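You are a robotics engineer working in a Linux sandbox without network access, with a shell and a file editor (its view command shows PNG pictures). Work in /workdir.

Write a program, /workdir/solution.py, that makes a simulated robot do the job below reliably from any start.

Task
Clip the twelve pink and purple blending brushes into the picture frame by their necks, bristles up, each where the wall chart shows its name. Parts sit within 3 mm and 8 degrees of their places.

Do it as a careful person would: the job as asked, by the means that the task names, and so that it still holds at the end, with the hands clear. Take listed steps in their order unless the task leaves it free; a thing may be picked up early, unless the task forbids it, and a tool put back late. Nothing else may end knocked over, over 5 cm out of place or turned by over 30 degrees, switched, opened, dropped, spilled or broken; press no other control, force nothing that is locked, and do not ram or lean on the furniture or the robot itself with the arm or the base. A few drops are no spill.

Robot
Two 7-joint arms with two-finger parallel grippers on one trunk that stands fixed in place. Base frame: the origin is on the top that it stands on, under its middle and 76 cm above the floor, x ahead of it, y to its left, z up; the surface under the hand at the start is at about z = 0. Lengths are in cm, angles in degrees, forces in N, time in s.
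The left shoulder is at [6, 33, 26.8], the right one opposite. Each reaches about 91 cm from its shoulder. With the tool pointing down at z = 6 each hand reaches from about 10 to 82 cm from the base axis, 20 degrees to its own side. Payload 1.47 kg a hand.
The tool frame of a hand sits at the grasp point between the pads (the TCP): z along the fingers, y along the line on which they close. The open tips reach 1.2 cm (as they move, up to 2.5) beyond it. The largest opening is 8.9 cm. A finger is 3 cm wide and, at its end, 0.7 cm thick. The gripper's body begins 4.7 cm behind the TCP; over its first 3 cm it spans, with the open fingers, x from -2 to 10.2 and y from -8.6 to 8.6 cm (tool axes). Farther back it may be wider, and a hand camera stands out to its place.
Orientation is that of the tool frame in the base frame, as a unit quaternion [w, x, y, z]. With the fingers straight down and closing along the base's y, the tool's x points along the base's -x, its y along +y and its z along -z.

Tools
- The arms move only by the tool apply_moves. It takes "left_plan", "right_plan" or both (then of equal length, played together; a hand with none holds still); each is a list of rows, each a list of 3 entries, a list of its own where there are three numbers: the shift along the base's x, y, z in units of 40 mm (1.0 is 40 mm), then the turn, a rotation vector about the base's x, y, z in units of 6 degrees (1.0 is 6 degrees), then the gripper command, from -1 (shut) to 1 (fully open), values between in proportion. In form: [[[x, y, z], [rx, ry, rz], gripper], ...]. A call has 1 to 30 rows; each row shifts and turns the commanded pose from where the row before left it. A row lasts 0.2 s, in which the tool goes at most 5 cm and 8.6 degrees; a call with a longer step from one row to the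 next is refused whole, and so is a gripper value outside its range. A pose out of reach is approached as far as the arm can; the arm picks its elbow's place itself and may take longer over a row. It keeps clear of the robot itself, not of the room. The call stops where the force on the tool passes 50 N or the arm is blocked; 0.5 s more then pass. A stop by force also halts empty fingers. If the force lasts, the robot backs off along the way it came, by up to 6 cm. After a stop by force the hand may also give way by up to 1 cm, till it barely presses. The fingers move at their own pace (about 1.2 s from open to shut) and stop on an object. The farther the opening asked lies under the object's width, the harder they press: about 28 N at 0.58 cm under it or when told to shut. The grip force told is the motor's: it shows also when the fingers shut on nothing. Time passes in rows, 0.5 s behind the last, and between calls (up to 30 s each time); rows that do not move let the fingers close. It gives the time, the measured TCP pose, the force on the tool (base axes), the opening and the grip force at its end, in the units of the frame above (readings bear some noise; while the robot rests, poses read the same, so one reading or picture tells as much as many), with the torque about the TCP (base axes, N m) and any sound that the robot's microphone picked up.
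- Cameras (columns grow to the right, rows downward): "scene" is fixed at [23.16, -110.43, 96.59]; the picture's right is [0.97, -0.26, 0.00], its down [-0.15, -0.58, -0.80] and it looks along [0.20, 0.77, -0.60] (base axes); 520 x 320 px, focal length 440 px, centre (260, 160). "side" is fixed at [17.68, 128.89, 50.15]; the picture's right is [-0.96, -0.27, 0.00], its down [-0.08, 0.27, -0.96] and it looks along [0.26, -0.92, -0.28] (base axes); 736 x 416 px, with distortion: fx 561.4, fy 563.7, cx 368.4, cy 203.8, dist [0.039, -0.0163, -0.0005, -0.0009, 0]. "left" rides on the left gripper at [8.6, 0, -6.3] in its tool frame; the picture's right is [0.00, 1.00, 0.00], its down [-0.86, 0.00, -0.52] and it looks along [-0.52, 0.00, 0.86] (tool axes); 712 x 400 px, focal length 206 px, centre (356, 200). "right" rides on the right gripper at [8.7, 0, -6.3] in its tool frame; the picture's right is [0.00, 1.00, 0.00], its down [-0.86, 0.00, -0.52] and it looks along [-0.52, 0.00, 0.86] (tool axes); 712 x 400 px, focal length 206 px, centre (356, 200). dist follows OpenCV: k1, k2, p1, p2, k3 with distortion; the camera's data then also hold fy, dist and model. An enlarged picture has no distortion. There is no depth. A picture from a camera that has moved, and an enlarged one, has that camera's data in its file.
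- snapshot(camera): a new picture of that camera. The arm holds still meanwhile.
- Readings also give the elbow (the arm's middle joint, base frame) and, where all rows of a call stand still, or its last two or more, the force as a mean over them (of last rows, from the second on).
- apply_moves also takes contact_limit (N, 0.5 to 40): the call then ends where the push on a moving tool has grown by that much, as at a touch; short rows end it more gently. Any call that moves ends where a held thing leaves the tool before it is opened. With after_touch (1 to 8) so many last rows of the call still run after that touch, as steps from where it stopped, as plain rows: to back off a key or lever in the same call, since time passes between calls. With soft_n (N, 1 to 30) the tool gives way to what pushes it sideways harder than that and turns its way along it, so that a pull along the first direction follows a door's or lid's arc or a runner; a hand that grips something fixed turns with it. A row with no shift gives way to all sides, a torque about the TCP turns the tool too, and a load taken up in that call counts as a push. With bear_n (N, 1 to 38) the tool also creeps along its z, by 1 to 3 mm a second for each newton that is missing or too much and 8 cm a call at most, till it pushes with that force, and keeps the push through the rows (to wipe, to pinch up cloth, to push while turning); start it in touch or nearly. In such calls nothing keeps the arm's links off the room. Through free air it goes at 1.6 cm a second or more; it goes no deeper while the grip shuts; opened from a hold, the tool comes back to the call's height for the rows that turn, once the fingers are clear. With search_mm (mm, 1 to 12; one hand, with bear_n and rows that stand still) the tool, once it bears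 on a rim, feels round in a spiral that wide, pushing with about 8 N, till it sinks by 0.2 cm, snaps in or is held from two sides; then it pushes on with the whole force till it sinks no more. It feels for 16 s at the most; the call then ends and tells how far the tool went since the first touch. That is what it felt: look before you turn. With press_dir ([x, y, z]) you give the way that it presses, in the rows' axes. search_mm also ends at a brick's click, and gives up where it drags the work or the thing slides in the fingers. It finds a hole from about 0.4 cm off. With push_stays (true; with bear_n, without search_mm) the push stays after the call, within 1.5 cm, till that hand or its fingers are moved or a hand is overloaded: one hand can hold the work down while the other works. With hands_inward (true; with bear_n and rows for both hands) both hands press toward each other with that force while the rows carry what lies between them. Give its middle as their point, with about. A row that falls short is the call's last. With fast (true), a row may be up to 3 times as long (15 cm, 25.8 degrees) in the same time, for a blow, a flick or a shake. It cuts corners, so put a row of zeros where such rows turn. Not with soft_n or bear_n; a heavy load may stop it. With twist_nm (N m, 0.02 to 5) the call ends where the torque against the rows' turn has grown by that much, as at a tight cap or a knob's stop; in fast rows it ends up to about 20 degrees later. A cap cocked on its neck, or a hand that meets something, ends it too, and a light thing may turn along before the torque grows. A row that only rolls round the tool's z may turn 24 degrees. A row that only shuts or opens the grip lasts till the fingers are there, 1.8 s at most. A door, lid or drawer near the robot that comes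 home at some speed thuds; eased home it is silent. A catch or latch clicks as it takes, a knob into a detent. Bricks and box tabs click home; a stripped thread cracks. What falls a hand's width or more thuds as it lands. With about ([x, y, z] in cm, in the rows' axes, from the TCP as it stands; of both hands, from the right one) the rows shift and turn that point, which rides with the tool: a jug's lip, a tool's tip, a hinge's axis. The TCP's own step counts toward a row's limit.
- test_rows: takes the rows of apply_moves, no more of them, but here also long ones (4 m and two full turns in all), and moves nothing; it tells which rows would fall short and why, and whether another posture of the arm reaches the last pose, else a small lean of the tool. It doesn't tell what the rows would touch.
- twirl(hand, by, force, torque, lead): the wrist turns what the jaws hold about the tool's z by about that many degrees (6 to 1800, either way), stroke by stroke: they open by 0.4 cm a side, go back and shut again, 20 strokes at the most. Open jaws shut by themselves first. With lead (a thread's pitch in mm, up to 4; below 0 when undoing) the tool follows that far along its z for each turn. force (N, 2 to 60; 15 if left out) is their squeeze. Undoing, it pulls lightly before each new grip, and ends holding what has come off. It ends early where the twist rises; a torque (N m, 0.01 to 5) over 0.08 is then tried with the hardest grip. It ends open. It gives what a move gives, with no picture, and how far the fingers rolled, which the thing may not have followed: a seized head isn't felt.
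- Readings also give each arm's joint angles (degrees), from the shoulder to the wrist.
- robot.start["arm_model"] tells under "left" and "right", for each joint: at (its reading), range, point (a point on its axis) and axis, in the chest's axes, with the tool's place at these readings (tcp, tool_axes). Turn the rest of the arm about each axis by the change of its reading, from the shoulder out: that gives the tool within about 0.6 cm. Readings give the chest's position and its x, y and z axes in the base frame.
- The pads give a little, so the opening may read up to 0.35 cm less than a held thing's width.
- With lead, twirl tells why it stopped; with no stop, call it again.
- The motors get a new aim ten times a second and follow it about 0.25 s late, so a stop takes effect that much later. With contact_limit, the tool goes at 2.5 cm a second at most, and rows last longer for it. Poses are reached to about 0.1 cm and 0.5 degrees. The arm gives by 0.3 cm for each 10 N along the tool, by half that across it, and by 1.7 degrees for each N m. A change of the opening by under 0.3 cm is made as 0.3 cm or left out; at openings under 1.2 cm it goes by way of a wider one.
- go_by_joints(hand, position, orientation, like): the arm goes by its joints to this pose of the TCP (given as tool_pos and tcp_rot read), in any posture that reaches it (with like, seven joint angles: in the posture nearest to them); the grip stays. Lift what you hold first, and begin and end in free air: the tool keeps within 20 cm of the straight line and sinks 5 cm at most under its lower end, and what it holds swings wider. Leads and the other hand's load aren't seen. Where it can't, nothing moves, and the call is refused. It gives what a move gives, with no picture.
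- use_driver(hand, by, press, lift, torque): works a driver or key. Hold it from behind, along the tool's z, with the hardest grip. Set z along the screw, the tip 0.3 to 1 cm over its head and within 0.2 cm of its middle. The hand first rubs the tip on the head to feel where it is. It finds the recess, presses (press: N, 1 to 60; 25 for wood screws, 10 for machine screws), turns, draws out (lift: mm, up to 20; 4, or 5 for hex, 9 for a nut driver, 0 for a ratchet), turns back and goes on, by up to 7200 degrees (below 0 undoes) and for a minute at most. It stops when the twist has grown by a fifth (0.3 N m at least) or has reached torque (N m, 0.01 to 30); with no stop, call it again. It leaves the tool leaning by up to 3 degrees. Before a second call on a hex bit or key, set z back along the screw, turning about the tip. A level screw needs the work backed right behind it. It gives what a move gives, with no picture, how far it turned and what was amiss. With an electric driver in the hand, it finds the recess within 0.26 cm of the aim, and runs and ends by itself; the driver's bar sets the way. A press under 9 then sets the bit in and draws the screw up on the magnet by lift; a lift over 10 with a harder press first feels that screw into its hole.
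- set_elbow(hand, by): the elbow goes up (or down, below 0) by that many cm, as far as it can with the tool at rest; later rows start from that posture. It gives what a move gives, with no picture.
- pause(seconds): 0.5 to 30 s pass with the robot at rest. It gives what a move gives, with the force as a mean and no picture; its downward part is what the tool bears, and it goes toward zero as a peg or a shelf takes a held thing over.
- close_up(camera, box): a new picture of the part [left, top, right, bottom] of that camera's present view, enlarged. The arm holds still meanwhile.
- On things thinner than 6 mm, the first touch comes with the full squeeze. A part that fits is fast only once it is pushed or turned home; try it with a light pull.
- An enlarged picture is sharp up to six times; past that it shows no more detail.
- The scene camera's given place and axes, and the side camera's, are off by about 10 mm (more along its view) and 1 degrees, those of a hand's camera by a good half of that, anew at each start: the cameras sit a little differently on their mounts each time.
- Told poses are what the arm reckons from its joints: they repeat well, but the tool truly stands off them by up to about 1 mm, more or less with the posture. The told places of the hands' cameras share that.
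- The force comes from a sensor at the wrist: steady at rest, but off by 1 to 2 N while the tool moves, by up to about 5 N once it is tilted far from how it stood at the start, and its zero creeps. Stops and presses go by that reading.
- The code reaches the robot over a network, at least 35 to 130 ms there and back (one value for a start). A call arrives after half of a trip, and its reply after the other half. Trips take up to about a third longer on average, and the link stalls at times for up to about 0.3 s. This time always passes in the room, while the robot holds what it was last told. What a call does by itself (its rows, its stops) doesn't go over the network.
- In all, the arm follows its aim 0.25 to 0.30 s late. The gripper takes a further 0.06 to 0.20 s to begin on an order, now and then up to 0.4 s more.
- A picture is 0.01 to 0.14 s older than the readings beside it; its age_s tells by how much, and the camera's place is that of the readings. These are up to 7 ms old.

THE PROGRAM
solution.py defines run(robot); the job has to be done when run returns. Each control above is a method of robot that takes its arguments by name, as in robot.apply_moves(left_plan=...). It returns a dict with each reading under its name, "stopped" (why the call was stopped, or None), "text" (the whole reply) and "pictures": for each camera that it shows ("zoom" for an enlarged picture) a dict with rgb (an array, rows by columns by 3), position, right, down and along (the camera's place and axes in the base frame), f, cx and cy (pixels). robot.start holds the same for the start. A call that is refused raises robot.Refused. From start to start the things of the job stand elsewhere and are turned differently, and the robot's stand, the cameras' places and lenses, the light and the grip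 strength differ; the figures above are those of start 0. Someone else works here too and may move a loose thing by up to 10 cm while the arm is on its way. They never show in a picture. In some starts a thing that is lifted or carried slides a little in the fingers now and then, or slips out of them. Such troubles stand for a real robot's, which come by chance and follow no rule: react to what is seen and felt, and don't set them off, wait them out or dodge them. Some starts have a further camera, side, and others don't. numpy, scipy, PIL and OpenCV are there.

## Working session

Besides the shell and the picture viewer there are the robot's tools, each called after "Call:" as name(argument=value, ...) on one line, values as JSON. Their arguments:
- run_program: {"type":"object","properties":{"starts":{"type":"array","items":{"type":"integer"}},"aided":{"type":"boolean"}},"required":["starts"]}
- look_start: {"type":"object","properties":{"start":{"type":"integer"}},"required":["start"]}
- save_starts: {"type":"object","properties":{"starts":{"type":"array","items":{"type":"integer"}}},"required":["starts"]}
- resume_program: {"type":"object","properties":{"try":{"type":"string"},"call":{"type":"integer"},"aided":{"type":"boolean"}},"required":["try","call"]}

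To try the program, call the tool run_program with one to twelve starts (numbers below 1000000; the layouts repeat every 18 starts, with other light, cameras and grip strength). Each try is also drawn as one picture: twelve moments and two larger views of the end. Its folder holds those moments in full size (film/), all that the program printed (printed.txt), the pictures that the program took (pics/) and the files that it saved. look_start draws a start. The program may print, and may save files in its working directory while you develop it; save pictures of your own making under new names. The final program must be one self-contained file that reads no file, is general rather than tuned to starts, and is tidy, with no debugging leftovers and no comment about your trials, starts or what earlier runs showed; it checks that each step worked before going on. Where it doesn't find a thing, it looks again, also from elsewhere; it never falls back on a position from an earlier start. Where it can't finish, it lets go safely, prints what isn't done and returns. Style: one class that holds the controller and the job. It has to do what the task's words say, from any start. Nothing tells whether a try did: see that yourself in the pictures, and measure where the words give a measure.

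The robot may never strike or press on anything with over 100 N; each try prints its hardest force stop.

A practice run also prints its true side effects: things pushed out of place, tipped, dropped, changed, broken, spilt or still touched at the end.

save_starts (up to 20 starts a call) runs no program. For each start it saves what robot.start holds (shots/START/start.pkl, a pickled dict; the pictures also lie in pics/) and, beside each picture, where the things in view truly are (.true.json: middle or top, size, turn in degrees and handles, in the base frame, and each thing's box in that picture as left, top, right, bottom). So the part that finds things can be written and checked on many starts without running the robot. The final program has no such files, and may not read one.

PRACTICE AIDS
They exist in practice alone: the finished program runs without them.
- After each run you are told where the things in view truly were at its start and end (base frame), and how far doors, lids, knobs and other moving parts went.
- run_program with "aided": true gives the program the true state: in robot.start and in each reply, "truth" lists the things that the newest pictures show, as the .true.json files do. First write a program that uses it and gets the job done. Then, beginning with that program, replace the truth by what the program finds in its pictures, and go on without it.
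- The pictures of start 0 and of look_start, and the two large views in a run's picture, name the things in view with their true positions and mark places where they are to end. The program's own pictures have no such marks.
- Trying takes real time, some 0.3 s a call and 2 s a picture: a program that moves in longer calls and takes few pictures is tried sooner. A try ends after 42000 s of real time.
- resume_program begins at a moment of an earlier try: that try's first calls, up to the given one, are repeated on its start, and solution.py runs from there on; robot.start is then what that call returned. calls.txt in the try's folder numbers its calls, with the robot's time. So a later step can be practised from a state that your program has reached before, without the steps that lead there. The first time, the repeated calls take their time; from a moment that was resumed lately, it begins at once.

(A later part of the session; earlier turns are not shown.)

```bash
cd /workdir; cat src/3_vision.py src/4_reading.py
```

```text
    # ---------------------------------------------------------------- pictures

    def view_of(self, hand, picture):
        """A picture with its camera's data and the state of its hand."""
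        view = SimpleNamespace(
            rgb=np.ascontiguousarray(picture['rgb']), f=picture['f'], centre=np.array([picture['cx'], picture['cy']]),
            position=np.array(picture['position']), axes=np.c_[picture['right'], picture['down'], picture['along']],
            tool=self.pose(hand), opening=self.now[hand + '_opening'], edges=None)
        return self.correct(view, self.mount[hand])

    @staticmethod
    def correct(view, mount):
        """Allows for how the camera sits on its mount."""
        view.position = view.position + view.axes @ mount[:3]
        view.axes = view.axes @ Rotation.from_rotvec(mount[3:], degrees=True).as_matrix()
        return view

    def snapshot(self, hand):
        return self.view_of(hand, self.call('snapshot', camera=hand)['pictures'][hand])

    def close_up(self, hand, points):
        """An enlarged picture that takes in these points."""
        tool = self.pose(hand)
        camera = SimpleNamespace(position=to_base(tool, DOWN @ CAMERA_PLACE), axes=turn(tool[3:]) @ DOWN @ CAMERA_AXES,
                                 f=206, centre=PICTURE / 2)
        pixels = self.project(self.correct(camera, self.mount[hand]), points)
        low = np.clip(pixels.min(0) - 3, 0, PICTURE - 40)
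        high = np.clip(pixels.max(0) + 3, low + 40, PICTURE)
        box = [int(value) for value in np.r_[low, high]]
        return self.view_of(hand, self.call('close_up', camera=hand, box=box)['pictures']['zoom'])

    @staticmethod
    def project(view, points):
        local = (points - view.position) @ view.axes
        return view.centre + view.f * local[..., :2] / np.maximum(local[..., 2:], 0.01)

    @staticmethod
    def pick(image, pixels):
        pixels = pixels.astype(np.float32)
        return cv2.remap(image, pixels[..., 0], pixels[..., 1], cv2.INTER_LINEAR, borderMode=cv2.BORDER_REPLICATE)

    def sample(self, view, points):
        """The colours that a view shows at a two-dimensional array of points."""
        return self.pick(view.rgb.astype(np.float32), self.project(view, points))

    def visible(self, view, points, margin=0.0):
        """Which points lie within the picture and not behind the gripper."""
        pixels = self.project(view, points)
        inside = ((pixels > 2) & (pixels < np.array(view.rgb.shape[1::-1]) - 3)).all(-1)
        eye = to_local(view.tool, view.position)
        ray = to_local(view.tool, points) - eye
        ahead = np.maximum(ray[..., 0], 1e-3)
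        near = (-1.5 - eye[0]) / ahead
        height, across = eye[2] + near * ray[..., 2], np.abs(eye[1] + near * ray[..., 1])
        tip = np.interp(view.opening, [2.5, 5, WIDE_OPEN], [FINGER_TIP, 2.25, 1.2]) + margin
        far = np.minimum(np.minimum((1.5 - eye[0]) / ahead, (eye[2] + tip) / np.maximum(-ray[..., 2], 1e-3)), 1)
        between = np.abs(eye[1] + far * ray[..., 1]) < view.opening / 2 - margin
        beside = across > view.opening / 2 + 1.3 + 1.2 * (height + tip) + margin
        return inside & ((near > 1) | (height < -tip) | ((between | beside) & (height < 3.2)))

    @staticmethod
    def tints(image, blur):
        """Logarithms of the colours, with hue weighed above brightness so that shadows count for little."""
        logs = np.log(cv2.GaussianBlur(image.astype(np.float32), (0, 0), blur) + 12)
        grey = logs.mean(-1, keepdims=True)
        return 0.58 * grey + 1.6 * (logs - grey)

    def edge_field(self, image, blur, faint):
        """Thin edges as complex numbers of up to unit size, whose angle is twice that of their normal."""
        tints = self.tints(image, blur)
        field = (((cv2.Sobel(tints, -1, 1, 0) + 1j * cv2.Sobel(tints, -1, 0, 1)) / 8) ** 2).sum(-1)
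        size, angle = np.abs(field).astype(np.float32), np.angle(field) / 2
        pixels = np.dstack(np.indices(size.shape)[::-1])
        step = np.dstack([np.cos(angle), np.sin(angle)])
        crest = (size >= self.pick(size, pixels + step)) & (size >= self.pick(size, pixels - step))
        field = crest * field / (size + faint ** 2)
        return np.dstack([field.real, field.imag]).astype(np.float32)

    # ---------------------------------------------------------------- camera mounts

    def features(self, view):
        """Keypoints of the table in a view: their places, their rays in the camera's axes, their descriptors."""
        height, scale = view.position[2] - 1, 9
        span = np.arange(-1.5 * height, 1.5 * height, 1 / scale)
        points = grid(view.position[0] + span, view.position[1] + span, 1.0)
        mask = self.visible(view, points, 0.5) & (np.linalg.norm(points - view.position, axis=-1) < 1.9 * height)
        grey = self.sample(view, points).mean(-1).astype(np.uint8)
        sift = cv2.SIFT_create(1200, contrastThreshold=0.02, enable_precise_upscale=True)
        keys, descriptors = sift.detectAndCompute(grey, mask.astype(np.uint8))
        if len(keys) < 2:
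            return None
        places = points[0, 0] + np.array([[key.pt[1], key.pt[0], 0] for key in keys]) / scale
        return places, unit((places - view.position) @ view.axes), descriptors

    def solve_mount(self, views):
        """The shift and turn of the camera that make the rays of matching keypoints meet; None if too few do."""
        features = [self.features(view) for view in views]
        pairs = []
        for i, j in product(range(len(views)), repeat=2):
            if j < i and features[i] and features[j] and np.linalg.norm(views[i].position - views[j].position) > 3:
                (places, rays, a), (others, other_rays, b) = features[i], features[j]
                unlike = (a ** 2).sum(1)[:, None] + (b ** 2).sum(1) - 2 * a @ b.T
                unlike[np.linalg.norm(places[:, None] - others, axis=-1) > 5] = 1e6
                best, (first, second) = unlike.argmin(1), np.sort(unlike, 1)[:, :2].T
                mutual = unlike.argmin(0)[best] == np.arange(len(best))
                pairs += [(i, j, rays[k], other_rays[best[k]])
                          for k in np.flatnonzero(mutual & (first < 0.56 * second) & (first < 260 ** 2))]
        if len(pairs) < 100:
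            return None
        i, j, rays, other_rays = map(np.array, zip(*pairs))
        axes, positions = np.array([view.axes for view in views]), np.array([view.position for view in views])

        def misses(mount):
            turned = axes @ Rotation.from_rotvec(mount[3:], degrees=True).as_matrix()
            places = positions + axes @ mount[:3]
            a, b = np.einsum('nij,nj->ni', turned[i], rays), np.einsum('nij,nj->ni', turned[j], other_rays)
            base = places[j] - places[i]
            spread = np.sqrt((np.cross(a, base) ** 2 + np.cross(b, base) ** 2).sum(1))
            return np.r_[206 * (np.cross(a, b) * base).sum(1) / spread, 0.5 * mount]

        mount = np.zeros(6)
        for pixels in (3, 1, 0.4):
            mount = least_squares(misses, mount, loss='cauchy', f_scale=pixels).x
        return mount if (np.abs(misses(mount)) < 1).sum() > max(100, len(pairs) / 2) else None

    # ---------------------------------------------------------------- finding brushes

    def outline(self, view, pose):
        """Points and normals, in the brush's axes, of the outline that a brush at this pose shows."""
        eye = to_local(pose, view.position)
        facing = ((SURFACE - eye) * NORMALS).sum(1)
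        a, b = EDGES[facing[EDGES[:, 0]] * facing[EDGES[:, 1]] < 0].T
        share = (facing[a] / (facing[a] - facing[b]))[:, None]
        points = SURFACE[a] + share * (SURFACE[b] - SURFACE[a])
        normals = NORMALS[a] + share * (NORMALS[b] - NORMALS[a])
        line = points[:, None] + unit(eye - points)[:, None] * np.arange(-2.4, 2.5, 0.4)[:, None]
        inside = (np.hypot((line[..., 0] - HEAD_MIDDLE) / 1.62, line[..., 1] / 1.04) < 1) & (
            np.abs(line[..., 2] - 1.3) < 0.75)
        keep = np.flatnonzero(~inside.any(1) & self.visible(view, to_base(pose, points), 0.04))
        keep = keep[np.unique(np.round(points[keep] / 0.16), axis=0, return_index=True)[1]]
        return points[keep], normals[keep]

    def edge_support(self, view, poses, points, normals, coarse):
        """For each of these poses, how well each outline point lies on an edge that runs its way."""
        if view.edges is None:
            scale = view.f / np.linalg.norm(poses[0, :3] - view.position)
            field = self.edge_field(view.rgb, max(0.9, 0.04 * scale), 0.3 / max(scale, 10))
            view.edges = [cv2.GaussianBlur(field, (0, 0), blur) * blur * 2.5
                          for blur in (max(0.9, 0.05 * scale), max(1.1, 0.11 * scale))]
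        turns = turn(poses[:, 3:]).transpose(0, 2, 1)
        found = self.pick(view.edges[coarse], self.project(view, points @ turns + poses[:, None, :3]))
        x, y = np.moveaxis(unit((normals @ turns @ view.axes)[..., :2]), -1, 0)
        return np.clip(found[..., 0] * (x * x - y * y) + found[..., 1] * 2 * x * y, -0.3, 1)

    def scan(self, views, pose, changes):
        """Of these changes to a brush's pose, given in its own axes, the one that the views support best."""
        poses = np.c_[to_base(pose, changes[:, :3]),
                      Rotation.from_matrix(turn(pose[3:]) @ turn(changes[:, 3:])).as_euler('ZYX', degrees=True)]
        score = np.zeros(len(poses))
        for view in views:
            points, normals = self.outline(view, pose)
            if len(points):
                score += self.edge_support(view, poses, points, normals, True) @ (1 + 1.5 * np.abs(normals[:, 0]))
        return poses[score.argmax()]

    def fit(self, views, pose, freedom):
        """Draws a brush's outline onto the edges in the views. Gives the pose and the share of it on edges.

        freedom tells how far the pose may plausibly move along and about each of the brush's own axes.
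        """
        tints = [self.tints(view.rgb, max(0.8, 0.025 * view.f / np.linalg.norm(pose[:3] - view.position)))
                 for view in views]
        moved, steps = np.zeros(6), np.linspace(-1, 1, 21)
        for reach in (0.3, 0.22, 0.16, 0.12, 0.12):
            rows, offsets, weights = [], [], []
            for view, image in zip(views, tints):
                points, normals = self.outline(view, pose)
                if len(points) < 20:
                    return pose, 0.0
                line = to_base(pose, points[:, None] + normals[:, None] * (reach * steps)[:, None])
                slope = np.gradient(self.pick(image, self.project(view, line)), axis=1) * 10 / reach
                pinker_inside = slope[..., 1] > np.minimum(slope[..., 0], slope[..., 2])
                strength = np.linalg.norm(slope, axis=-1) * np.where(pinker_inside | (points[:, :1] > 3.7), 1, 0.4)
                crest = (strength > np.roll(strength, 1, 1)) & (strength >= np.roll(strength, -1, 1))
                merit = crest * strength / (strength + 1) * np.exp(-1.5 * steps ** 2) * (np.abs(steps) < 1)
                rows.append(np.c_[normals, np.radians(np.cross(points, normals)[:, ::-1])])
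                offsets.append(reach * steps[merit.argmax(1)])
                weights.append(np.minimum(merit.max(1), 0.4) * np.where(points[:, 0] > 3.7, 0.5, 1))
            rows, offsets, weights = np.vstack(rows), np.concatenate(offsets), np.concatenate(weights)
            change, stiffness = np.zeros(6), (0.1 / np.maximum(freedom, 1e-4)) ** 2
            for _ in range(4):
                weighted = rows.T * weights / (1 + ((offsets - rows @ change) / (0.35 * reach)) ** 2)
                change = np.linalg.solve(weighted @ rows + np.diag(stiffness), weighted @ offsets - stiffness * moved)
            pose, moved = compose(pose, change), moved + change
        return pose, np.mean([self.quality(view, pose) for view in views])

    def quality(self, view, pose):
        """How well a brush at this pose lies on a view's edges, where its worst parts count most."""
        points, normals = self.outline(view, pose)
        if len(points) < 20:
            return 0.0
        support = self.edge_support(view, pose[None], points, normals, False)[0]
        left = np.cross(to_local(pose, view.position) - points, normals)[:, 0] > 0
        part = np.digitize(points[:, 0], [-6.7, -1, 3.65]) * 2 + (left & (points[:, 0] > -6.7))
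        shares = np.array([support[part == k].mean() for k in range(8) if (part == k).sum() > 3])
        return float(np.exp(np.log(np.maximum(shares, 0.03)).mean()) * min(len(shares) / 6, 1))

    def fit_lying(self, view, pose):
        """Refines the pose of a brush that lies flat."""
        changes = np.array(list(product(np.arange(-0.9, 1, 0.15), np.arange(-0.36, 0.4, 0.12), [0],
                                        np.arange(-3.0, 3.1, 1.0), [0], [0])))
        return self.fit([view], self.scan([view], pose, changes), LYING)

    def colours(self, view, pose):
        """The colours of a brush's neck and bristles as logarithms against what lies around it."""
        neck = self.sample(view, to_base(pose, grid(np.linspace(-0.5, 2, 12), [-0.12, 0, 0.12], 0.8)))
        bristles = self.sample(view, to_base(pose, grid(np.linspace(4.8, 6.4, 7), [-0.4, 0, 0.4], 2.25)))
        near = self.sample(view, to_base(pose, grid(np.arange(-12, 12.5), np.arange(-8, 8.5), 0.0))).reshape(-1, 3)
        low, high = np.percentile(near.sum(1), [55, 90])
        white = np.median(near[(near.sum(1) >= low) & (near.sum(1) <= high)], 0)
        return np.log(np.array([np.median(part, (0, 1)) for part in (neck, bristles)]) / white + 0.05)

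    def brushes_in(self, view, middle, radius):
        """The pink and purple brushes that a view shows lying within a square about `middle`."""
        scale = 5
        span = np.arange(-radius - 8, radius + 8, 0.5 / scale)
        points = grid(middle[0] + span, middle[1] + span, 1.0)
        field = self.edge_field(self.sample(view, points), 1.0, 0.03) * self.visible(view, points, 0.2)[..., None]
        field = cv2.GaussianBlur(field, (0, 0), 1.1)[::2, ::2] * 2.76
        along = np.r_[np.arange(-7.4, -6.9, 0.1), np.arange(-6.8, 3.5, 0.2)]
        slope = np.gradient(half_width(along), along)
        edge = np.r_[half_width(along) + 1j * along, -half_width(along) + 1j * along]
        normals = np.r_[1 - 1j * slope, -1 - 1j * slope]
        weights = np.where(edge.imag > -0.5, 1.5, 1.0)
        best, heading = np.zeros(field.shape[:2], np.float32), np.zeros(field.shape[:2])
        for yaw in range(0, 360, 3):
            spin = np.exp(-1j * np.radians(yaw))
            cells = np.round(edge * spin * scale) + 8 * scale * (1 + 1j)
            kernel = np.zeros((16 * scale + 1,) * 2, np.complex64)
            np.add.at(kernel, (cells.imag.astype(int), cells.real.astype(int)),
                      (normals * spin / np.abs(normals)) ** 2 * weights / weights.sum())
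            score = sum(cv2.filter2D(field[..., k], -1, part, borderType=cv2.BORDER_CONSTANT)
                        for k, part in enumerate((kernel.real, kernel.imag)))
            heading[score > best] = yaw
            best = np.maximum(best, score)
        peaks = np.argwhere((best == cv2.dilate(best, np.ones((5, 5), np.uint8))) & (best > 0.33))
        found = []
        for i, j in sorted(peaks, key=lambda peak: -best[tuple(peak)])[:120]:
            place = points[2 * i, 2 * j]
            floor = self.floor_at(place)
            place = view.position + (place - view.position) * (
                (view.position[2] - floor - BRUSH_AXIS) / (view.position[2] - place[2]))
            pose = np.r_[place[:2], floor, heading[i, j], 0, 0]
            if np.abs(pose[:2] - middle[:2]).max() > radius or any(
                    b.quality > 0.5 and self.overlap(pose, b.pose) for b in found):
                continue
            if self.is_coloured(self.colours(view, pose)):
                pose, quality = self.fit_lying(view, pose)
                colours = self.colours(view, pose)
                if quality > 0.3 and self.is_coloured(colours):
                    found.append(SimpleNamespace(pose=pose, quality=quality, colours=colours, reading=None, failed=[]))
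        found.sort(key=lambda brush: -brush.quality)
        return [b for k, b in enumerate(found) if not any(self.overlap(b.pose, a.pose) for a in found[:k])]

    @staticmethod
    def is_coloured(colours):
        """Tells a brush's neck from the black frame, the labels and shadows."""
        return colours[0].max() > -0.25 or np.ptp(colours[0]) > 0.4

    @staticmethod
    def overlap(pose, other):
        """Whether two poses would put brushes largely in the same room."""
        x, y, _ = to_local(other, to_base(pose, grid(np.linspace(-7, 7, 15), [0], BRUSH_AXIS)[:, 0])).T
        return (np.abs(y) < np.where(np.abs(x) < 7.45, half_width(x) + 0.45, 0)).mean() > 0.35


    # ---------------------------------------------------------------- chart and labels

    def printed_area(self, view):
        """Points on the rays through the corners of the largest printed area in a view."""
        pixels = np.dstack(np.indices(view.rgb.shape[:2])[::-1])
        rays = np.dstack([(pixels - view.centre) / view.f, np.ones(pixels.shape[:2])]) @ view.axes.T
        points = view.position + 25 * rays
        grey = cv2.GaussianBlur(view.rgb.min(-1).astype(np.float32), (0, 0), 0.8)
        ink = grey < 0.9 * cv2.morphologyEx(grey, cv2.MORPH_CLOSE, np.ones((9, 9), np.uint8))
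        ink = (ink & self.visible(view, points, 0.3)).astype(np.uint8)
        lines = cv2.morphologyEx(ink, cv2.MORPH_OPEN, np.ones((1, 51), np.uint8))
        ink[cv2.dilate(lines, np.ones((5, 25), np.uint8)) > 0] = 0
        for step, size in ((cv2.MORPH_CLOSE, 21), (cv2.MORPH_OPEN, 31)):
            ink = cv2.morphologyEx(ink, step, np.ones((size, size), np.uint8))
        count, _, stats, _ = cv2.connectedComponentsWithStats(ink)
        if count < 2:
            return None
        left, top, width, height, _ = stats[1 + stats[1:, 4].argmax()]
        low, high = np.maximum([left - 10, top - 10], 0), np.minimum([left + width + 10, top + height + 10], PICTURE - 1)
        return points[[low[1], high[1]], [low[0], high[0]]]

    @staticmethod
    def chart_cells(view):
        """Upright pictures of the chart's twelve cells in reading order; None unless all of them show."""
        image = np.ascontiguousarray(view.rgb[::-1, ::-1])
        grey = cv2.GaussianBlur(image.mean(-1).astype(np.float32), (0, 0), 0.7)
        shade = grey / np.maximum(cv2.morphologyEx(grey, cv2.MORPH_CLOSE, np.ones((7, 7), np.uint8)), 1)
        for level in (0.9, 0.93, 0.86, 0.95, 0.8):
            count, labels, stats, _ = cv2.connectedComponentsWithStats((shade > level).astype(np.uint8), None, 4)
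            quads = []
            for k in np.flatnonzero((stats[:, 4] > 2500) & (stats[:, 3] > 1.4 * stats[:, 2])):
                hull = cv2.convexHull(np.argwhere(labels == k)[:, ::-1].astype(np.float32))[:, 0]
                quad = hull[(hull @ np.array([[-1, 1, 1, -1], [-1, -1, 1, 1]])).argmax(0)]
                whole = (quad > 1).all() and (quad < PICTURE - 2).all()
                if k and whole and cv2.contourArea(quad) > 0.88 * cv2.contourArea(hull):
                    quads.append(quad)
            areas = np.array([cv2.contourArea(quad) for quad in quads])
            if len(quads) == 12 and areas.min() > 0.5 * areas.max():
                quads.sort(key=lambda quad: quad[:, 1].mean())
                quads = [q for row in (quads[:6], quads[6:]) for q in sorted(row, key=lambda quad: quad[:, 0].mean())]
                flat = np.float32([[3, 3], [157, 3], [157, 357], [3, 357]])
                return [cv2.warpPerspective(image, cv2.getPerspectiveTransform(quad, flat), (160, 360),
                                            flags=cv2.INTER_CUBIC).astype(np.float32) for quad in quads]
        return None

    @staticmethod
    def trimmed(ink):
        """One line of lettering, cut to its letters and scaled to a standard height."""
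        rows = np.flatnonzero(ink.mean(1) > 0.35 * np.percentile(ink.mean(1), 80))
        ink = ink[rows[0]:rows[-1] + 1]
        columns = np.flatnonzero(ink.max(0) > 0.5)
        if len(columns) < 2:
            return np.zeros((LETTER, LETTER), np.float32)
        ink = ink[:, columns[0]:columns[-1] + 1]
        return cv2.resize(ink, (max(round(ink.shape[1] * LETTER / len(ink)), 1), LETTER), interpolation=cv2.INTER_AREA)

    def read_cell(self, cell):
        """The name in a cell of the chart, set in one line, and the colours of the brush drawn above it."""
        white = np.median(np.r_[cell[20:220, 15:40], cell[20:220, 120:145]], (0, 1))
        colours = np.log(np.array([np.median(cell[row - 12:row + 12, 73:87], (0, 1)) for row in (170, 46)]) / white + 0.05)
        dark = 1 - (cell / white).max(-1)[238:355, 4:156]
        ink = np.clip(dark / np.percentile(dark, 97), 0, 1)
        bands = np.flatnonzero(np.diff(np.r_[0, (ink[:, 6:-6] > 0.6).sum(1) > 5, 0])).reshape(-1, 2)
        parts = []
        for top, bottom in bands[bands[:, 1] - bands[:, 0] > 10]:
            parts += [self.trimmed(ink[top:bottom]), np.zeros((LETTER, LETTER // 2), np.float32)]
        return SimpleNamespace(name=np.hstack(parts[:-1]), colours=colours) if parts else None

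    def lettering(self, view, pose):
        """The band along a brush's handle that has the most upright strokes, which is its label's lettering."""
        along, across = np.meshgrid(np.arange(-7.4, 0.4, 0.02), np.arange(0.7, -0.71, -0.02))
        width, thickness, middle = (np.interp(along, HANDLE[:, 0], HANDLE[:, k]) for k in (1, 2, 3))
        height = middle + thickness * np.sqrt(np.maximum(1 - (across / width) ** 2, 0))
        image = cv2.GaussianBlur(self.sample(view, to_base(pose, np.dstack([along, across, height]))), (0, 0), 0.6)
        ink = cv2.morphologyEx(image, cv2.MORPH_TOPHAT, np.ones((1, 25), np.uint8)).min(-1) * (np.abs(across) < width)
        rows, columns = np.indices(ink.shape)
        options = [self.pick(ink, np.dstack([columns, rows + lean * (columns - 170)]))
                   for lean in np.arange(-0.07, 0.071, 0.01)]
        strokes = np.array([np.sqrt(np.abs(np.diff(option)) + 0.5).mean(1) for option in options])
        sums = np.cumsum(strokes, 1)
        merits = [(2 * (sums[:, 3 + size:-3] - sums[:, 3:-3 - size]) - (sums[:, 6 + size:] - sums[:, :-6 - size])
                   - (size - 6) * np.percentile(strokes, 20)) / np.sqrt(size) for size in range(18, 27)]
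        size = int(np.argmax([merit.max() for merit in merits]))
        option, top = np.unravel_index(merits[size].argmax(), merits[size].shape)
        band = options[option][top + 4:top + 22 + size]
        return cv2.resize(band, (round(band.shape[1] * LETTER / len(band)), LETTER), interpolation=cv2.INTER_AREA)

    @staticmethod
    def likeness(label, name):
        """How well a name shows in a line of lettering, up to 1, with the widths of its letters left free."""
        def columns(line):
            line = cv2.GaussianBlur(np.pad(line, ((0, 0), (6, 6))), (0, 0), 1.0)
            patches = np.vstack([line[:, k:k + line.shape[1] - 8] for k in range(0, 9, 2)]).T
            patches = patches - patches.mean(1, keepdims=True)
            size = np.linalg.norm(patches, axis=1, keepdims=True)
            return patches / np.hypot(size, 0.1 * np.percentile(size, 80) + 1e-6)

        alike = columns(name) @ columns(label).T
        straight, stayed = np.zeros(alike.shape[1]), np.zeros(alike.shape[1])
        for row in alike:
            before = np.r_[-1e3, -1e3, np.maximum(straight, stayed)]
            straight, stayed = row + np.maximum(before[1:-1], before[:-2] - 0.4), row + straight - 0.4
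        return straight.max() / len(alike)

    # ---------------------------------------------------------------- frame and table

    def top_view(self, views):
        """A map of the table, each point taken from the view that sees it most steeply, as shares of its white."""
        image, steepest = np.zeros(TABLE.shape, np.float32), np.zeros(TABLE.shape[:2])
        for view in views:
            steep = -unit(TABLE - view.position)[..., 2] * self.visible(view, TABLE, 0.4)
            colours = self.sample(view, TABLE)
            seen = colours[steep > 0.6]
            white = np.median(seen[seen.sum(1) >= np.percentile(seen.sum(1), 50)], 0)
            take = steep > np.maximum(steepest, 0.5)
            image[take], steepest[take] = colours[take] / white, steep[take]
        return image

    def frame_in(self, top):
        """The pose of the frame's inside, a light rectangle ringed by black; None if the map shows none."""
        light = np.where(top.max(-1) > 0, np.clip(6 * top.max(-1) - 2.7, -1, 1), 0).astype(np.float32)
        share = np.linspace(-1, 1, 100)
        edge = np.r_[share + 1j, share - 1j, 1j * share + 1, 1j * share - 1]
        edge = edge.real * FRAME_INSIDE[0] / 2 + 1j * edge.imag * FRAME_INSIDE[1] / 2
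        outward = np.repeat([1j, -1j, 1, -1], 100)
        depths = np.array([-0.7, -0.4, -0.15, 0.15, 0.4, 0.7])[:, None]
        ring, weights = edge + depths * outward, -np.sign(depths) * np.ones(400) / 2400
        best = (-1, None)
        for yaw in range(-44, 45, 2):
            cells = np.round(ring * np.exp(1j * np.radians(yaw)) / CELL) + 110 + 110j
            kernel = np.zeros((221, 221), np.float32)
            np.add.at(kernel, (cells.real.astype(int), cells.imag.astype(int)), weights)
            score = cv2.filter2D(light, -1, kernel, borderType=cv2.BORDER_CONSTANT)
            if score.max() > best[0]:
                best = (score.max(), np.r_[TABLE[np.unravel_index(score.argmax(), score.shape)][:2], yaw])

        def contrast(guess):
            cells = (ring * np.exp(1j * np.radians(guess[2])) + complex(*(guess[:2] - TABLE[0, 0, :2]))) / CELL
            return (self.pick(light, np.dstack([cells.imag, cells.real])) * weights).sum()

        guess = best[1]
        for step in (0.1, 0.1, 0.05, 0.025):
            guess = max(guess + corners([-1, 0, 1], [-1, 0, 1], [-4, 0, 4]) * step, key=contrast)
        return np.r_[guess[:2], BACKING, guess[2], 0, 0] if contrast(guess) > 0.5 else None

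    def room_in(self, top):
        """A map of how far each point of the table is from anything that lies on it or wasn't seen."""
        tints = self.tints(200 * top, 1.0)
        slope = np.linalg.norm(np.dstack(np.gradient(tints, axis=(0, 1))), axis=-1)
        bare = (slope < 0.04) & (top.min(-1) > 0.55) & (np.ptp(top, axis=-1) < 0.15)
        bare[[0, -1]] = bare[:, [0, -1]] = False
        return cv2.distanceTransform(bare.astype(np.uint8), cv2.DIST_L2, 5) * CELL

    def floor_at(self, place):
        """The height of what a brush lies on at this place."""
        inside = self.frame is not None and (
            np.abs(to_local(self.frame, place)[:2]) < np.array(FRAME_INSIDE) / 2).all()
        return BACKING if inside else 0.0

    def slots_in(self, view, xs, ys):
        """The dark slots under the clips' tongues in this part of the frame, as (strength, place), best first.

        The view has to be slanted along the frame's x. Places are in the frame's axes.
        """
        step = 0.025
        points = grid(np.arange(xs[0] - 1, xs[1] + 1, step), np.arange(ys[0] - 1, ys[1] + 1, step), PLATE - BACKING)
        image = np.log(self.sample(view, to_base(self.frame, points)).max(-1) + 12)
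        x, y = grid(np.arange(-40, 41) * step, np.arange(-40, 41) * step, 0)[..., :2].transpose(2, 0, 1)
        x = x * np.sign(np.mean(xs) - to_local(self.frame, view.position)[0])
        span, deep = (y > -0.72) & (y < 0.61), (x > -0.3) & (x < -0.05)
        kernels = [np.clip(-(x + 0.33) / step, -1, 1) * (np.abs(x + 0.33) < 0.17) * span,
                   np.clip(-(y + 0.77) / step, -1, 1) * (np.abs(y + 0.77) < 0.12) * deep,
                   np.clip((y - 0.66) / step, -1, 1) * (np.abs(y - 0.66) < 0.12) * deep]
        steps = [cv2.filter2D(image, -1, (2 * k / np.abs(k).sum()).astype(np.float32)) for k in kernels]
        score = np.sqrt(np.maximum(steps[0], 0) * np.maximum((steps[1] + steps[2]) / 2, 0))
        usable = self.visible(view, to_base(self.frame, points), 0.1)
        usable[:40], usable[-40:], usable[:, :40], usable[:, -40:] = False, False, False, False
        peaks = np.argwhere(usable & (score > 0.12) & (score == cv2.dilate(score, np.ones((161, 201), np.uint8))))
        return sorted(((score[i, j], points[i, j, :2]) for i, j in peaks), key=lambda slot: -slot[0])
```

```bash
cd /workdir; cat src/5_job.py src/6_handling.py
```

```text
    # ---------------------------------------------------------------- getting to know the scene

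    def read_chart(self):
        """Reads the twelve cells of the chart on the wall ahead."""
        for hand, x, y, z in (('right', 48, 2, 30), ('left', 48, 12, 30), ('right', 50, -8, 32), ('left', 42, 4, 34)):
            self.make_room(hand, np.array([x, y]))
            if not self.travel(hand, np.array([x, y, z, 0, -68, 0.0])):
                continue
            area = self.printed_area(self.snapshot(hand))
            cells = None if area is None else self.chart_cells(self.close_up(hand, area))
            self.cells = [self.read_cell(cell) for cell in cells or []]
            if self.cells and all(self.cells):
                return
        raise RuntimeError('the chart could not be read')

    def calibrate(self, hand):
        """Finds how a hand's camera sits on its mount, from views of its side of the table. Gives these views."""
        views, side = [], SIDE[hand]
        for shift in (0, -6, 6):
            self.make_room(hand, np.array([32, (28 + shift) * side]))
            for x, y, z, yaw, pitch in SURVEY:
                if self.travel(hand, np.array([x, (y + shift) * side, z, yaw * side, pitch, 0.0])):
                    views.append(self.snapshot(hand))
            mount = self.solve_mount(views)
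            if mount is not None:
                self.mount[hand] = mount
                return [self.correct(view, mount) for view in views]
        raise RuntimeError(f'the {hand} camera could not be calibrated')

    def nearer_hand(self, place):
        return min(SIDE, key=lambda hand: np.linalg.norm(place[:2] - self.shoulder(hand)))

    def find_frame(self, hand):
        """Looks for the frame from above. Gives the view."""
        places = [np.array([46.0, y]) for y in (4, -8, 16)]
        for place in places if self.frame is None else [self.frame] + places:
            view = self.look_at(hand, place, 38)
            frame = self.frame_in(self.top_view([view])) if view else None
            if frame is not None:
                self.frame = frame
                return view
        raise RuntimeError('the frame was not found')

    def find_clips(self):
        """Finds the two rows of six clips, each of which lies about where the necks of a row of brushes come."""
        hand = self.nearer_hand(self.frame)
        width = FRAME_INSIDE[1] / 2 - 1
        for x in NECK + np.array([1, -1]) * FRAME_INSIDE[0] / 4:
            for ahead, height, yaw in ((1.5, 11, 180), (0, 14, 180), (-1.5, 11, 0), (3, 13, 180)):
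                self.make_room(hand, self.frame)
                if not self.travel(hand, compose(self.frame, np.array([x + ahead, 0, height, yaw, 0, 0]))):
                    continue
                view = self.close_up(hand, to_base(self.frame, corners([x - 3, x + 3], [-width, width], [0])))
                slots = self.slots_in(view, (x - 2, x + 2), (-width, width))
                strengths = [strength for strength, _ in slots] + [0] * 7
                row = np.array(sorted((place for _, place in slots[:6]), key=lambda place: -place[1]))
                if strengths[5] > 1.25 * strengths[6] and np.ptp(row[:, 0]) < 1.2 and np.diff(row[:, 1]).max() < -2.6:
                    self.clips += list(row)
                    break
            else:
                raise RuntimeError('the clips were not found')

    def read_label(self, view, pose):
        """How well the label of a brush at this pose matches each cell of the chart."""
        label = self.lettering(view, pose)
        return np.array([self.likeness(label, cell.name) for cell in self.cells])

    def note_brushes(self, view, place, radius):
        """Brings the list of loose brushes up to date with what a view shows about a place."""
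        def shown(pose):
            axis = to_base(pose, grid(np.linspace(-7.5, 7.5, 7), [-1, 1], 1))
            return np.abs(pose[:2] - place[:2]).max() < radius and self.visible(view, axis).all()

        found = [brush for brush in self.brushes_in(view, place, radius) if shown(brush.pose) and not any(
            self.overlap(brush.pose, other.pose) for other in self.clipped.values())]
        for old, new in product(self.brushes, found):
            if np.abs(difference(old.pose, new.pose)[:4] / [1, 1, 1, 8]).max() < 0.8:
                new.reading, new.failed = old.reading, old.failed
        self.brushes = found + [old for old in self.brushes if not shown(old.pose) and not any(
            self.overlap(old.pose, new.pose) for new in found)]

    def look_around(self, place, height=25, radius=14):
        """Looks for brushes about a place, and reads the labels of those that are new."""
        hand = self.nearer_hand(place)
        view = self.look_at(hand, place, height)
        if view is None:
            return None
        self.note_brushes(view, place, radius)
        for brush in self.brushes:
            if brush.reading is None and np.linalg.norm(brush.pose[:2] - place[:2]) < radius:
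                label = to_base(brush.pose, corners([-7.5, 0.5], [-1, 1], [1]))
                brush.reading = self.read_label(self.close_up(hand, label), brush.pose)
        return view

    def prepare(self):
        self.read_chart()
        views = self.calibrate('right') + self.calibrate('left')
        views.append(self.find_frame('right'))
        self.find_clips()
        for side, (x, y) in product(SIDE.values(), ((36, 30), (20, 30))):
            views.append(self.look_around(np.array([x, y * side], float), 28))
        self.free = self.room_in(self.top_view([view for view in views if view]))

    def named(self, index):
        """The loose brush whose label gives the name in this cell of the chart."""
        brushes = [b for b in self.brushes if b.reading is not None and b.reading.argmax() == index]
        brush = max(brushes, key=lambda b: b.reading[index], default=None)
        return brush if brush and brush.reading[index] > 0.48 else None

    def find(self, index):
        """Looks for the brush that belongs in a clip until it lies in the middle of the view. None if it is nowhere."""
        brush = self.named(index)
        last = brush.pose[:2] if brush else self.last_seen.get(index, self.frame[:2])
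        places = [last] + sorted(corners([24, 40, 56], [-44, -22, 0, 22, 44], [0])[:, :2],
                                 key=lambda place: np.linalg.norm(place - last))
        for _ in range(len(places) + 6):
            if brush is None and not places:
                break
            place = brush.pose[:2] if brush else places.pop(0)
            self.look_around(place, 22 if brush else 30)
            known, brush = brush, self.named(index)
            if known and brush and np.linalg.norm(brush.pose[:2] - place) < 3:
                return brush
        return None

    # ---------------------------------------------------------------- taking and laying down

    def obstacles(self, brush):
        """Points of the other brushes, the frame and the clips near a brush."""
        span = np.arange(-10, 10, 0.15)
        x, y, _ = to_local(self.frame, brush.pose[:3])
        frame = grid(x + span, y + span, 0.0).reshape(-1, 3)
        frame[:, 2] = rim_height(frame)
        for clip in self.clips:
            frame[(np.abs(frame[:, :2] - clip + [0, 0.2]) < [0.4, 1.0]).all(1), 2] = 1.0
        frame = frame[(np.abs(frame[:, :2]) < np.array(FRAME_INSIDE) / 2 + RIM_WIDTH).all(1)]
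        others = [other for other in self.brushes + list(self.clipped.values())
                  if other is not brush and np.linalg.norm(other.pose[:2] - brush.pose[:2]) < 18]
        return np.vstack([to_base(self.frame, frame)] + [to_base(other.pose, SURFACE) for other in others])

    @staticmethod
    def fingers_at(brush, grasp, obstacles):
        """For a grasp: the tool's pose, the opening, and the least room that this leaves beside a finger."""
        along, yaw, pitch = grasp
        middle = np.r_[to_base(brush.pose, [along, 0, BRUSH_AXIS]), brush.pose[3:5], 0]
        corner = turn([yaw, pitch, 0]) @ [1.5 * np.sign(pitch), 0, -FINGER_TIP]
        tool = compose(middle, np.r_[[0, 0, TIP_HEIGHT - BRUSH_AXIS] - corner, yaw, pitch, 0])

        def beside(points):
            x, y, z = to_local(tool, points).T
            near = (np.abs(x) < 1.65) & (z > -FINGER_TIP)
            return y[near], np.where(z[near] + FINGER_TIP > 1.3, 1.4, FINGER_THICKNESS)

        own, _ = beside(to_base(brush.pose, SURFACE))
        y, thickness = beside(obstacles)
        gaps = np.array([np.min((-y - thickness)[y <= 0], initial=9) + own.min(),
                         np.min((y - thickness)[y > 0], initial=9) - own.max()])
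        low, high = np.array([own.min(), own.max()]) + np.clip(gaps / 2, 0.08, 0.45) * [-1, 1]
        return compose(tool, np.array([0, (low + high) / 2, 0, 0, 0, 0])), high - low, gaps.min() / 2

    def choose_grasp(self, hand, brush):
        """The handiest grasp that is in reach and has not failed on a brush as it lies."""
        obstacles, options = self.obstacles(brush), []
        for grasp in GRASPS:
            tool, _, room = self.fingers_at(brush, grasp, obstacles)
            along, yaw, pitch = grasp
            cost = 0.1 * abs(along - GRIP) if grasp in CLIPPING_GRASPS else (
                1 + 0.05 * abs(along) + 0.02 * abs(pitch) + 0.1 * (yaw == 0))
            cost += 2 * max(0.3 - room, 0) + 10 * (room < 0.1) + 20 * brush.failed.count(grasp)
            options.append((cost, grasp, tool))
        for _, grasp, tool in sorted(options, key=lambda option: option[0]):
            if self.reaches(hand, *self.route(hand, backed(tool, 4.5), CRUISE), tool):
                return grasp
        return None

    def take(self, hand, brush):
        """Picks a brush up. False if it was not where it had been seen, or the fingers didn't get it."""
        grasp = self.choose_grasp(hand, brush)
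        if grasp is None:
            return False
        tool, self.grip[hand], _ = self.fingers_at(brush, grasp, self.obstacles(brush))
        if not self.travel(hand, backed(tool, 4.5)):
            brush.failed.append(grasp)
            return False
        view = self.close_up(hand, around(brush.pose, width=4))
        pose, quality = self.fit_lying(view, brush.pose)
        if quality < 0.25:
            return False
        brush.pose = pose
        for other in self.brushes:
            if other is not brush and np.linalg.norm(other.pose[:2] - pose[:2]) < 6:
                refined, quality = self.fit([view], other.pose, 0.15 * LYING)
                other.pose = refined if quality > 0.35 else other.pose
        tool, opening, _ = self.fingers_at(brush, grasp, self.obstacles(brush))
        if abs(opening - self.grip[hand]) > 0.3:
            self.set_grip(hand, opening)
        self.move(hand, backed(tool, 1.6))
        self.move(hand, tool, stride=0.2, contact_limit=3)
        if self.pose(hand)[2] < tool[2] + 0.3 and 0.3 < self.set_grip(hand, 0) < 2.8:
            brush.held = compose(invert(self.pose(hand)), brush.pose)
            brush.held[1], brush.held[3], brush.grasp = 0, grasp[1], grasp
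            self.brushes.remove(brush)
            self.carried = brush
            return True
        brush.failed.append(grasp)
        self.set_grip(hand, opening)
        self.move(hand, backed(tool, 4.5))
        return False

    def check_hold(self, hand):
        """Measures how the carried brush sits in the fingers. Gives the view, or None if the brush is gone."""
        brush = self.carried
        if self.now[hand + '_opening'] < 0.25:
            return None
        tool = self.pose(hand)
        view = self.close_up(hand, around(compose(tool, brush.held), 9, 3))
        pivot = np.array([brush.grasp[0], 0, BRUSH_AXIS])
        slides = corners(np.arange(-2.4, 2.5, 0.2), np.arange(-0.6, 0.7, 0.3), np.arange(-24, 25, 3))
        changes = np.zeros((len(slides), 6))
        changes[:, [0, 2, 4]] = slides
        changes[:, :3] += pivot - turn(changes[:, 3:]) @ pivot
        pose, quality = self.fit([view], compose(tool, brush.held), HELD)
        if quality < 0.55:
            start = self.scan([view], compose(tool, brush.held), changes)
            pose, quality = max((pose, quality), self.fit([view], start, 3 * HELD), key=lambda result: result[1])
        if quality < 0.2:
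            return None
        brush.held = compose(invert(tool), pose)
        return view

    def let_go(self, hand):
        """Opens just wide enough to free the carried brush, and backs off."""
        brush, self.carried = self.carried, None
        brush.pose, brush.failed = compose(self.pose(hand), brush.held), []
        self.set_grip(hand, max(self.now[hand + '_opening'] + 0.7, 1.8))
        self.move(hand, backed(self.pose(hand), 4.5), stride=1.5)
        return brush

    def free_spots(self, hand):
        """Poses for a brush on the bare table within this hand's easy reach, the nearest first."""
        here = compose(self.pose(hand), self.carried.held)
        spots = corners(np.arange(12, 66, 2), np.arange(-56, 57, 2), np.arange(-90, 91, 30))
        along = np.linspace(-6.5, 6.5, 7) * np.exp(1j * np.radians(spots[:, 2:]))
        axes = np.stack([spots[:, :1] + along.real, spots[:, 1:2] + along.imag, 0 * along.real], -1)
        room = self.pick(self.free, (axes - TABLE[0, 0])[..., 1::-1] / CELL)
        room = np.minimum(room, (np.abs(to_local(self.frame, axes))[..., :2] - np.array(FRAME_INSIDE) / 2).max(-1) - RIM_WIDTH)
        for other in self.brushes:
            x, y, _ = np.moveaxis(to_local(other.pose, axes), -1, 0)
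            room = np.minimum(room, np.hypot(np.maximum(np.abs(x) - 6.5, 0), y) - 1.2)
        distance = np.linalg.norm(axes[:, 1, :2] - self.shoulder(hand), axis=1)
        cost = (np.linalg.norm(spots[:, :2] - here[:2], axis=1) + 0.05 * np.abs(spots[:, 2])
                + 15 * np.maximum(3.2 - room.min(1), 0))
        good = np.flatnonzero((room.min(1) > 2.2) & (distance > 20) & (distance < 58))
        return [np.array([x, y, 0, yaw, 0, 0]) for x, y, yaw in spots[good[cost[good].argsort()]]]

    def lay_down(self, hand):
        """Lays the carried brush flat on a free spot of the table. False if that didn't succeed."""
        tried = []
        for spot in self.free_spots(hand)[:200]:
            if len(tried) == 6 or any(np.linalg.norm(spot[:2] - other[:2]) < 4 for other in tried):
                continue
            tried.append(spot)
            tool = compose(spot, invert(self.carried.held))
            if not self.reaches(hand, *self.route(hand, raised(tool, tool[2] + 4), CARRY), tool):
                continue
            self.make_room(hand, spot)
            if not self.travel(hand, raised(tool, tool[2] + 4), CARRY) or self.check_hold(hand) is None:
                return False
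            tool = compose(spot, invert(self.carried.held))
            self.move(hand, raised(tool, tool[2] + 2.6))
            self.move(hand, raised(tool, tool[2] - 0.3), stride=0.2, contact_limit=3)
            tips = to_base(self.pose(hand), corners([-1.5, 1.5], [-1, 1], [-FINGER_TIP]))
            if min(self.pose(hand)[2] - tool[2], tips[:, 2].min()) < 0.4:
                self.brushes.append(self.let_go(hand))
                return True
        return False

    # ---------------------------------------------------------------- holding the frame

    def hold_frame(self, hand, x):
        """Presses the rim down on this hand's side, at x along the frame, so that clipping won't shove it."""
        if self.holder == (hand, x) and self.now[hand + '_force'][2] > 0.6 * HOLD_DOWN:
            return True
        self.release_frame(hand)
        side = SIDE[hand]
        spot = np.array([x, side * (FRAME_INSIDE[1] / 2 + 2.2), RIM - BACKING + FINGER_TIP, -90 * side, -12, 0])
        spot = compose(self.frame, spot)
        self.grip[hand] = 0.0
        if not self.travel(hand, raised(spot, spot[2] + 1.2)):
            return False
        self.holder = (hand, x)
        self.move(hand, raised(spot, spot[2] - 1.2), stride=0.2, contact_limit=3)
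        if abs(self.pose(hand)[2] - spot[2]) > 0.9:
            return False
        self.call('apply_moves', **{hand + '_plan': [self.row(hand)] * 4}, bear_n=HOLD_DOWN, push_stays=True,
                  press_dir=[0, 0, -1])
        return self.now[hand + '_force'][2] > 0.6 * HOLD_DOWN

    def release_frame(self, hand):
        if self.holder and self.holder[0] == hand:
            self.holder = None
            self.rise(hand, CRUISE)

    # ---------------------------------------------------------------- clipping

    def tool_for_neck(self, hand, neck):
        """The tool's pose that has the carried brush's neck lowest above a place in the frame.

        Near the rim the brush is tilted, so that it and the fingertips just clear the slope.
        """
        held, outside = self.carried.held, self.now[hand + '_opening'] / 2 + FINGER_THICKNESS + 0.05
        tips = to_local(held, corners([-1.5, 1.5], [-outside, -1, 1, outside], [-FINGER_TIP - 0.05]))
        points = np.r_[SURFACE[SURFACE[:, 2] < 0.9][::3], tips] - [NECK, 0, BRUSH_AXIS]
        angles = corners([0, -2, -4], np.arange(0, 5), np.arange(0, -21, -2))
        placed = points @ turn(angles).transpose(0, 2, 1) + np.r_[neck, 0]
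        heights = (rim_height(placed) - placed[..., 2]).max(1)
        best = (heights + np.abs(angles) @ [0.02, 0.02, 0.004]).argmin()
        pose = compose(np.r_[neck, heights[best], angles[best]], np.array([-NECK, 0, -BRUSH_AXIS, 0, 0, 0]))
        return compose(compose(self.frame, pose), invert(held))

    def fit_for_clipping(self):
        """Whether the carried brush sits by its handle, level enough and low enough between the fingertips."""
        tool = invert(self.carried.held)
        tips = to_base(tool, corners([-1.5, 1.5], [0], [-FINGER_TIP]))
        return (abs(wrap(tool[3] - 180)) < 10 and np.abs(tool[4:]).max() < 15 and -5.2 < tips[:, 0].mean() < -2.2
                and tips[:, 2].min() > -0.15 and tips[:, 2].mean() < 0.5)

    def clip_in(self, hand, index):
        """Slides the neck of the carried brush under a clip's tongue. False if the brush is still in hand or lost."""
        clip = self.clips[index]
        if not self.hold_frame(OTHER[hand], -4.0 if clip[0] > NECK else 4.0):
            raise RuntimeError('the frame could not be held')
        mouth = self.tool_for_neck(hand, clip + [0, MOUTH])
        if not self.travel(hand, raised(mouth, mouth[2] + 3), CARRY) or self.check_hold(hand) is None:
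            return False
        if not self.fit_for_clipping():
            return False
        self.close_up(hand, to_base(self.frame, corners([-3, 3], [-3, 3], [0]) + np.r_[clip, 0]))
        mouth = self.tool_for_neck(hand, clip + [0, MOUTH])
        self.move(hand, raised(mouth, mouth[2] + 2))
        self.move(hand, raised(mouth, mouth[2] - 0.4), stride=0.15, contact_limit=2.5)
        high = self.pose(hand)[2] - mouth[2]
        self.note = high
        if self.check_hold(hand) is None or high > 0.3:
            return False
        path = [self.tool_for_neck(hand, clip + [0, across]) for across in (MOUTH, -1.2, -0.8, -0.4, SEAT)]
        if not self.move(hand, *path, stride=0.15, contact_limit=14):
            return False
        self.check_hold(hand)
        self.clipped[index] = brush = self.let_go(hand)
        view = self.close_up(hand, around(brush.pose, width=3))
        brush.pose, brush.quality = self.fit_lying(view, np.r_[brush.pose[:2], BACKING, brush.pose[3], 0, 0])
        return True

    # ---------------------------------------------------------------- the job

    def fill(self, index):
        """Gets the brush for one clip into it."""
        for _ in range(8):
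            brush = self.find(index)
            if brush is None:
                return False
            hand = self.nearer_hand(brush.pose)
            self.last_seen[index] = brush.pose[:2]
            if not self.take(hand, brush):
                continue
            if self.rise(hand, CARRY) and brush.grasp in CLIPPING_GRASPS and self.clip_in(hand, index):
                return True
            if self.now[hand + '_opening'] < 0.25 or not (self.rise(hand, CARRY) and self.lay_down(hand)):
                self.last_seen[index] = compose(self.pose(hand), brush.held)[:2]
                self.carried = None
                self.set_grip(hand, 3)
        return False

    def run(self):
        self.prepare()
        rows, hand = [list(range(6)), list(range(6, 12))], 'left'
        while any(rows):
            def hand_for(row):
                brush = self.named(row[0])
                return self.nearer_hand(brush.pose) if brush else None
            row = max((row for row in rows if row), key=lambda row: hand_for(row) == hand)
            hand, index = hand_for(row), row.pop(0)
            if not self.fill(index):
                print('not done', index)
        for hand in SIDE:
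            self.park(hand)
```

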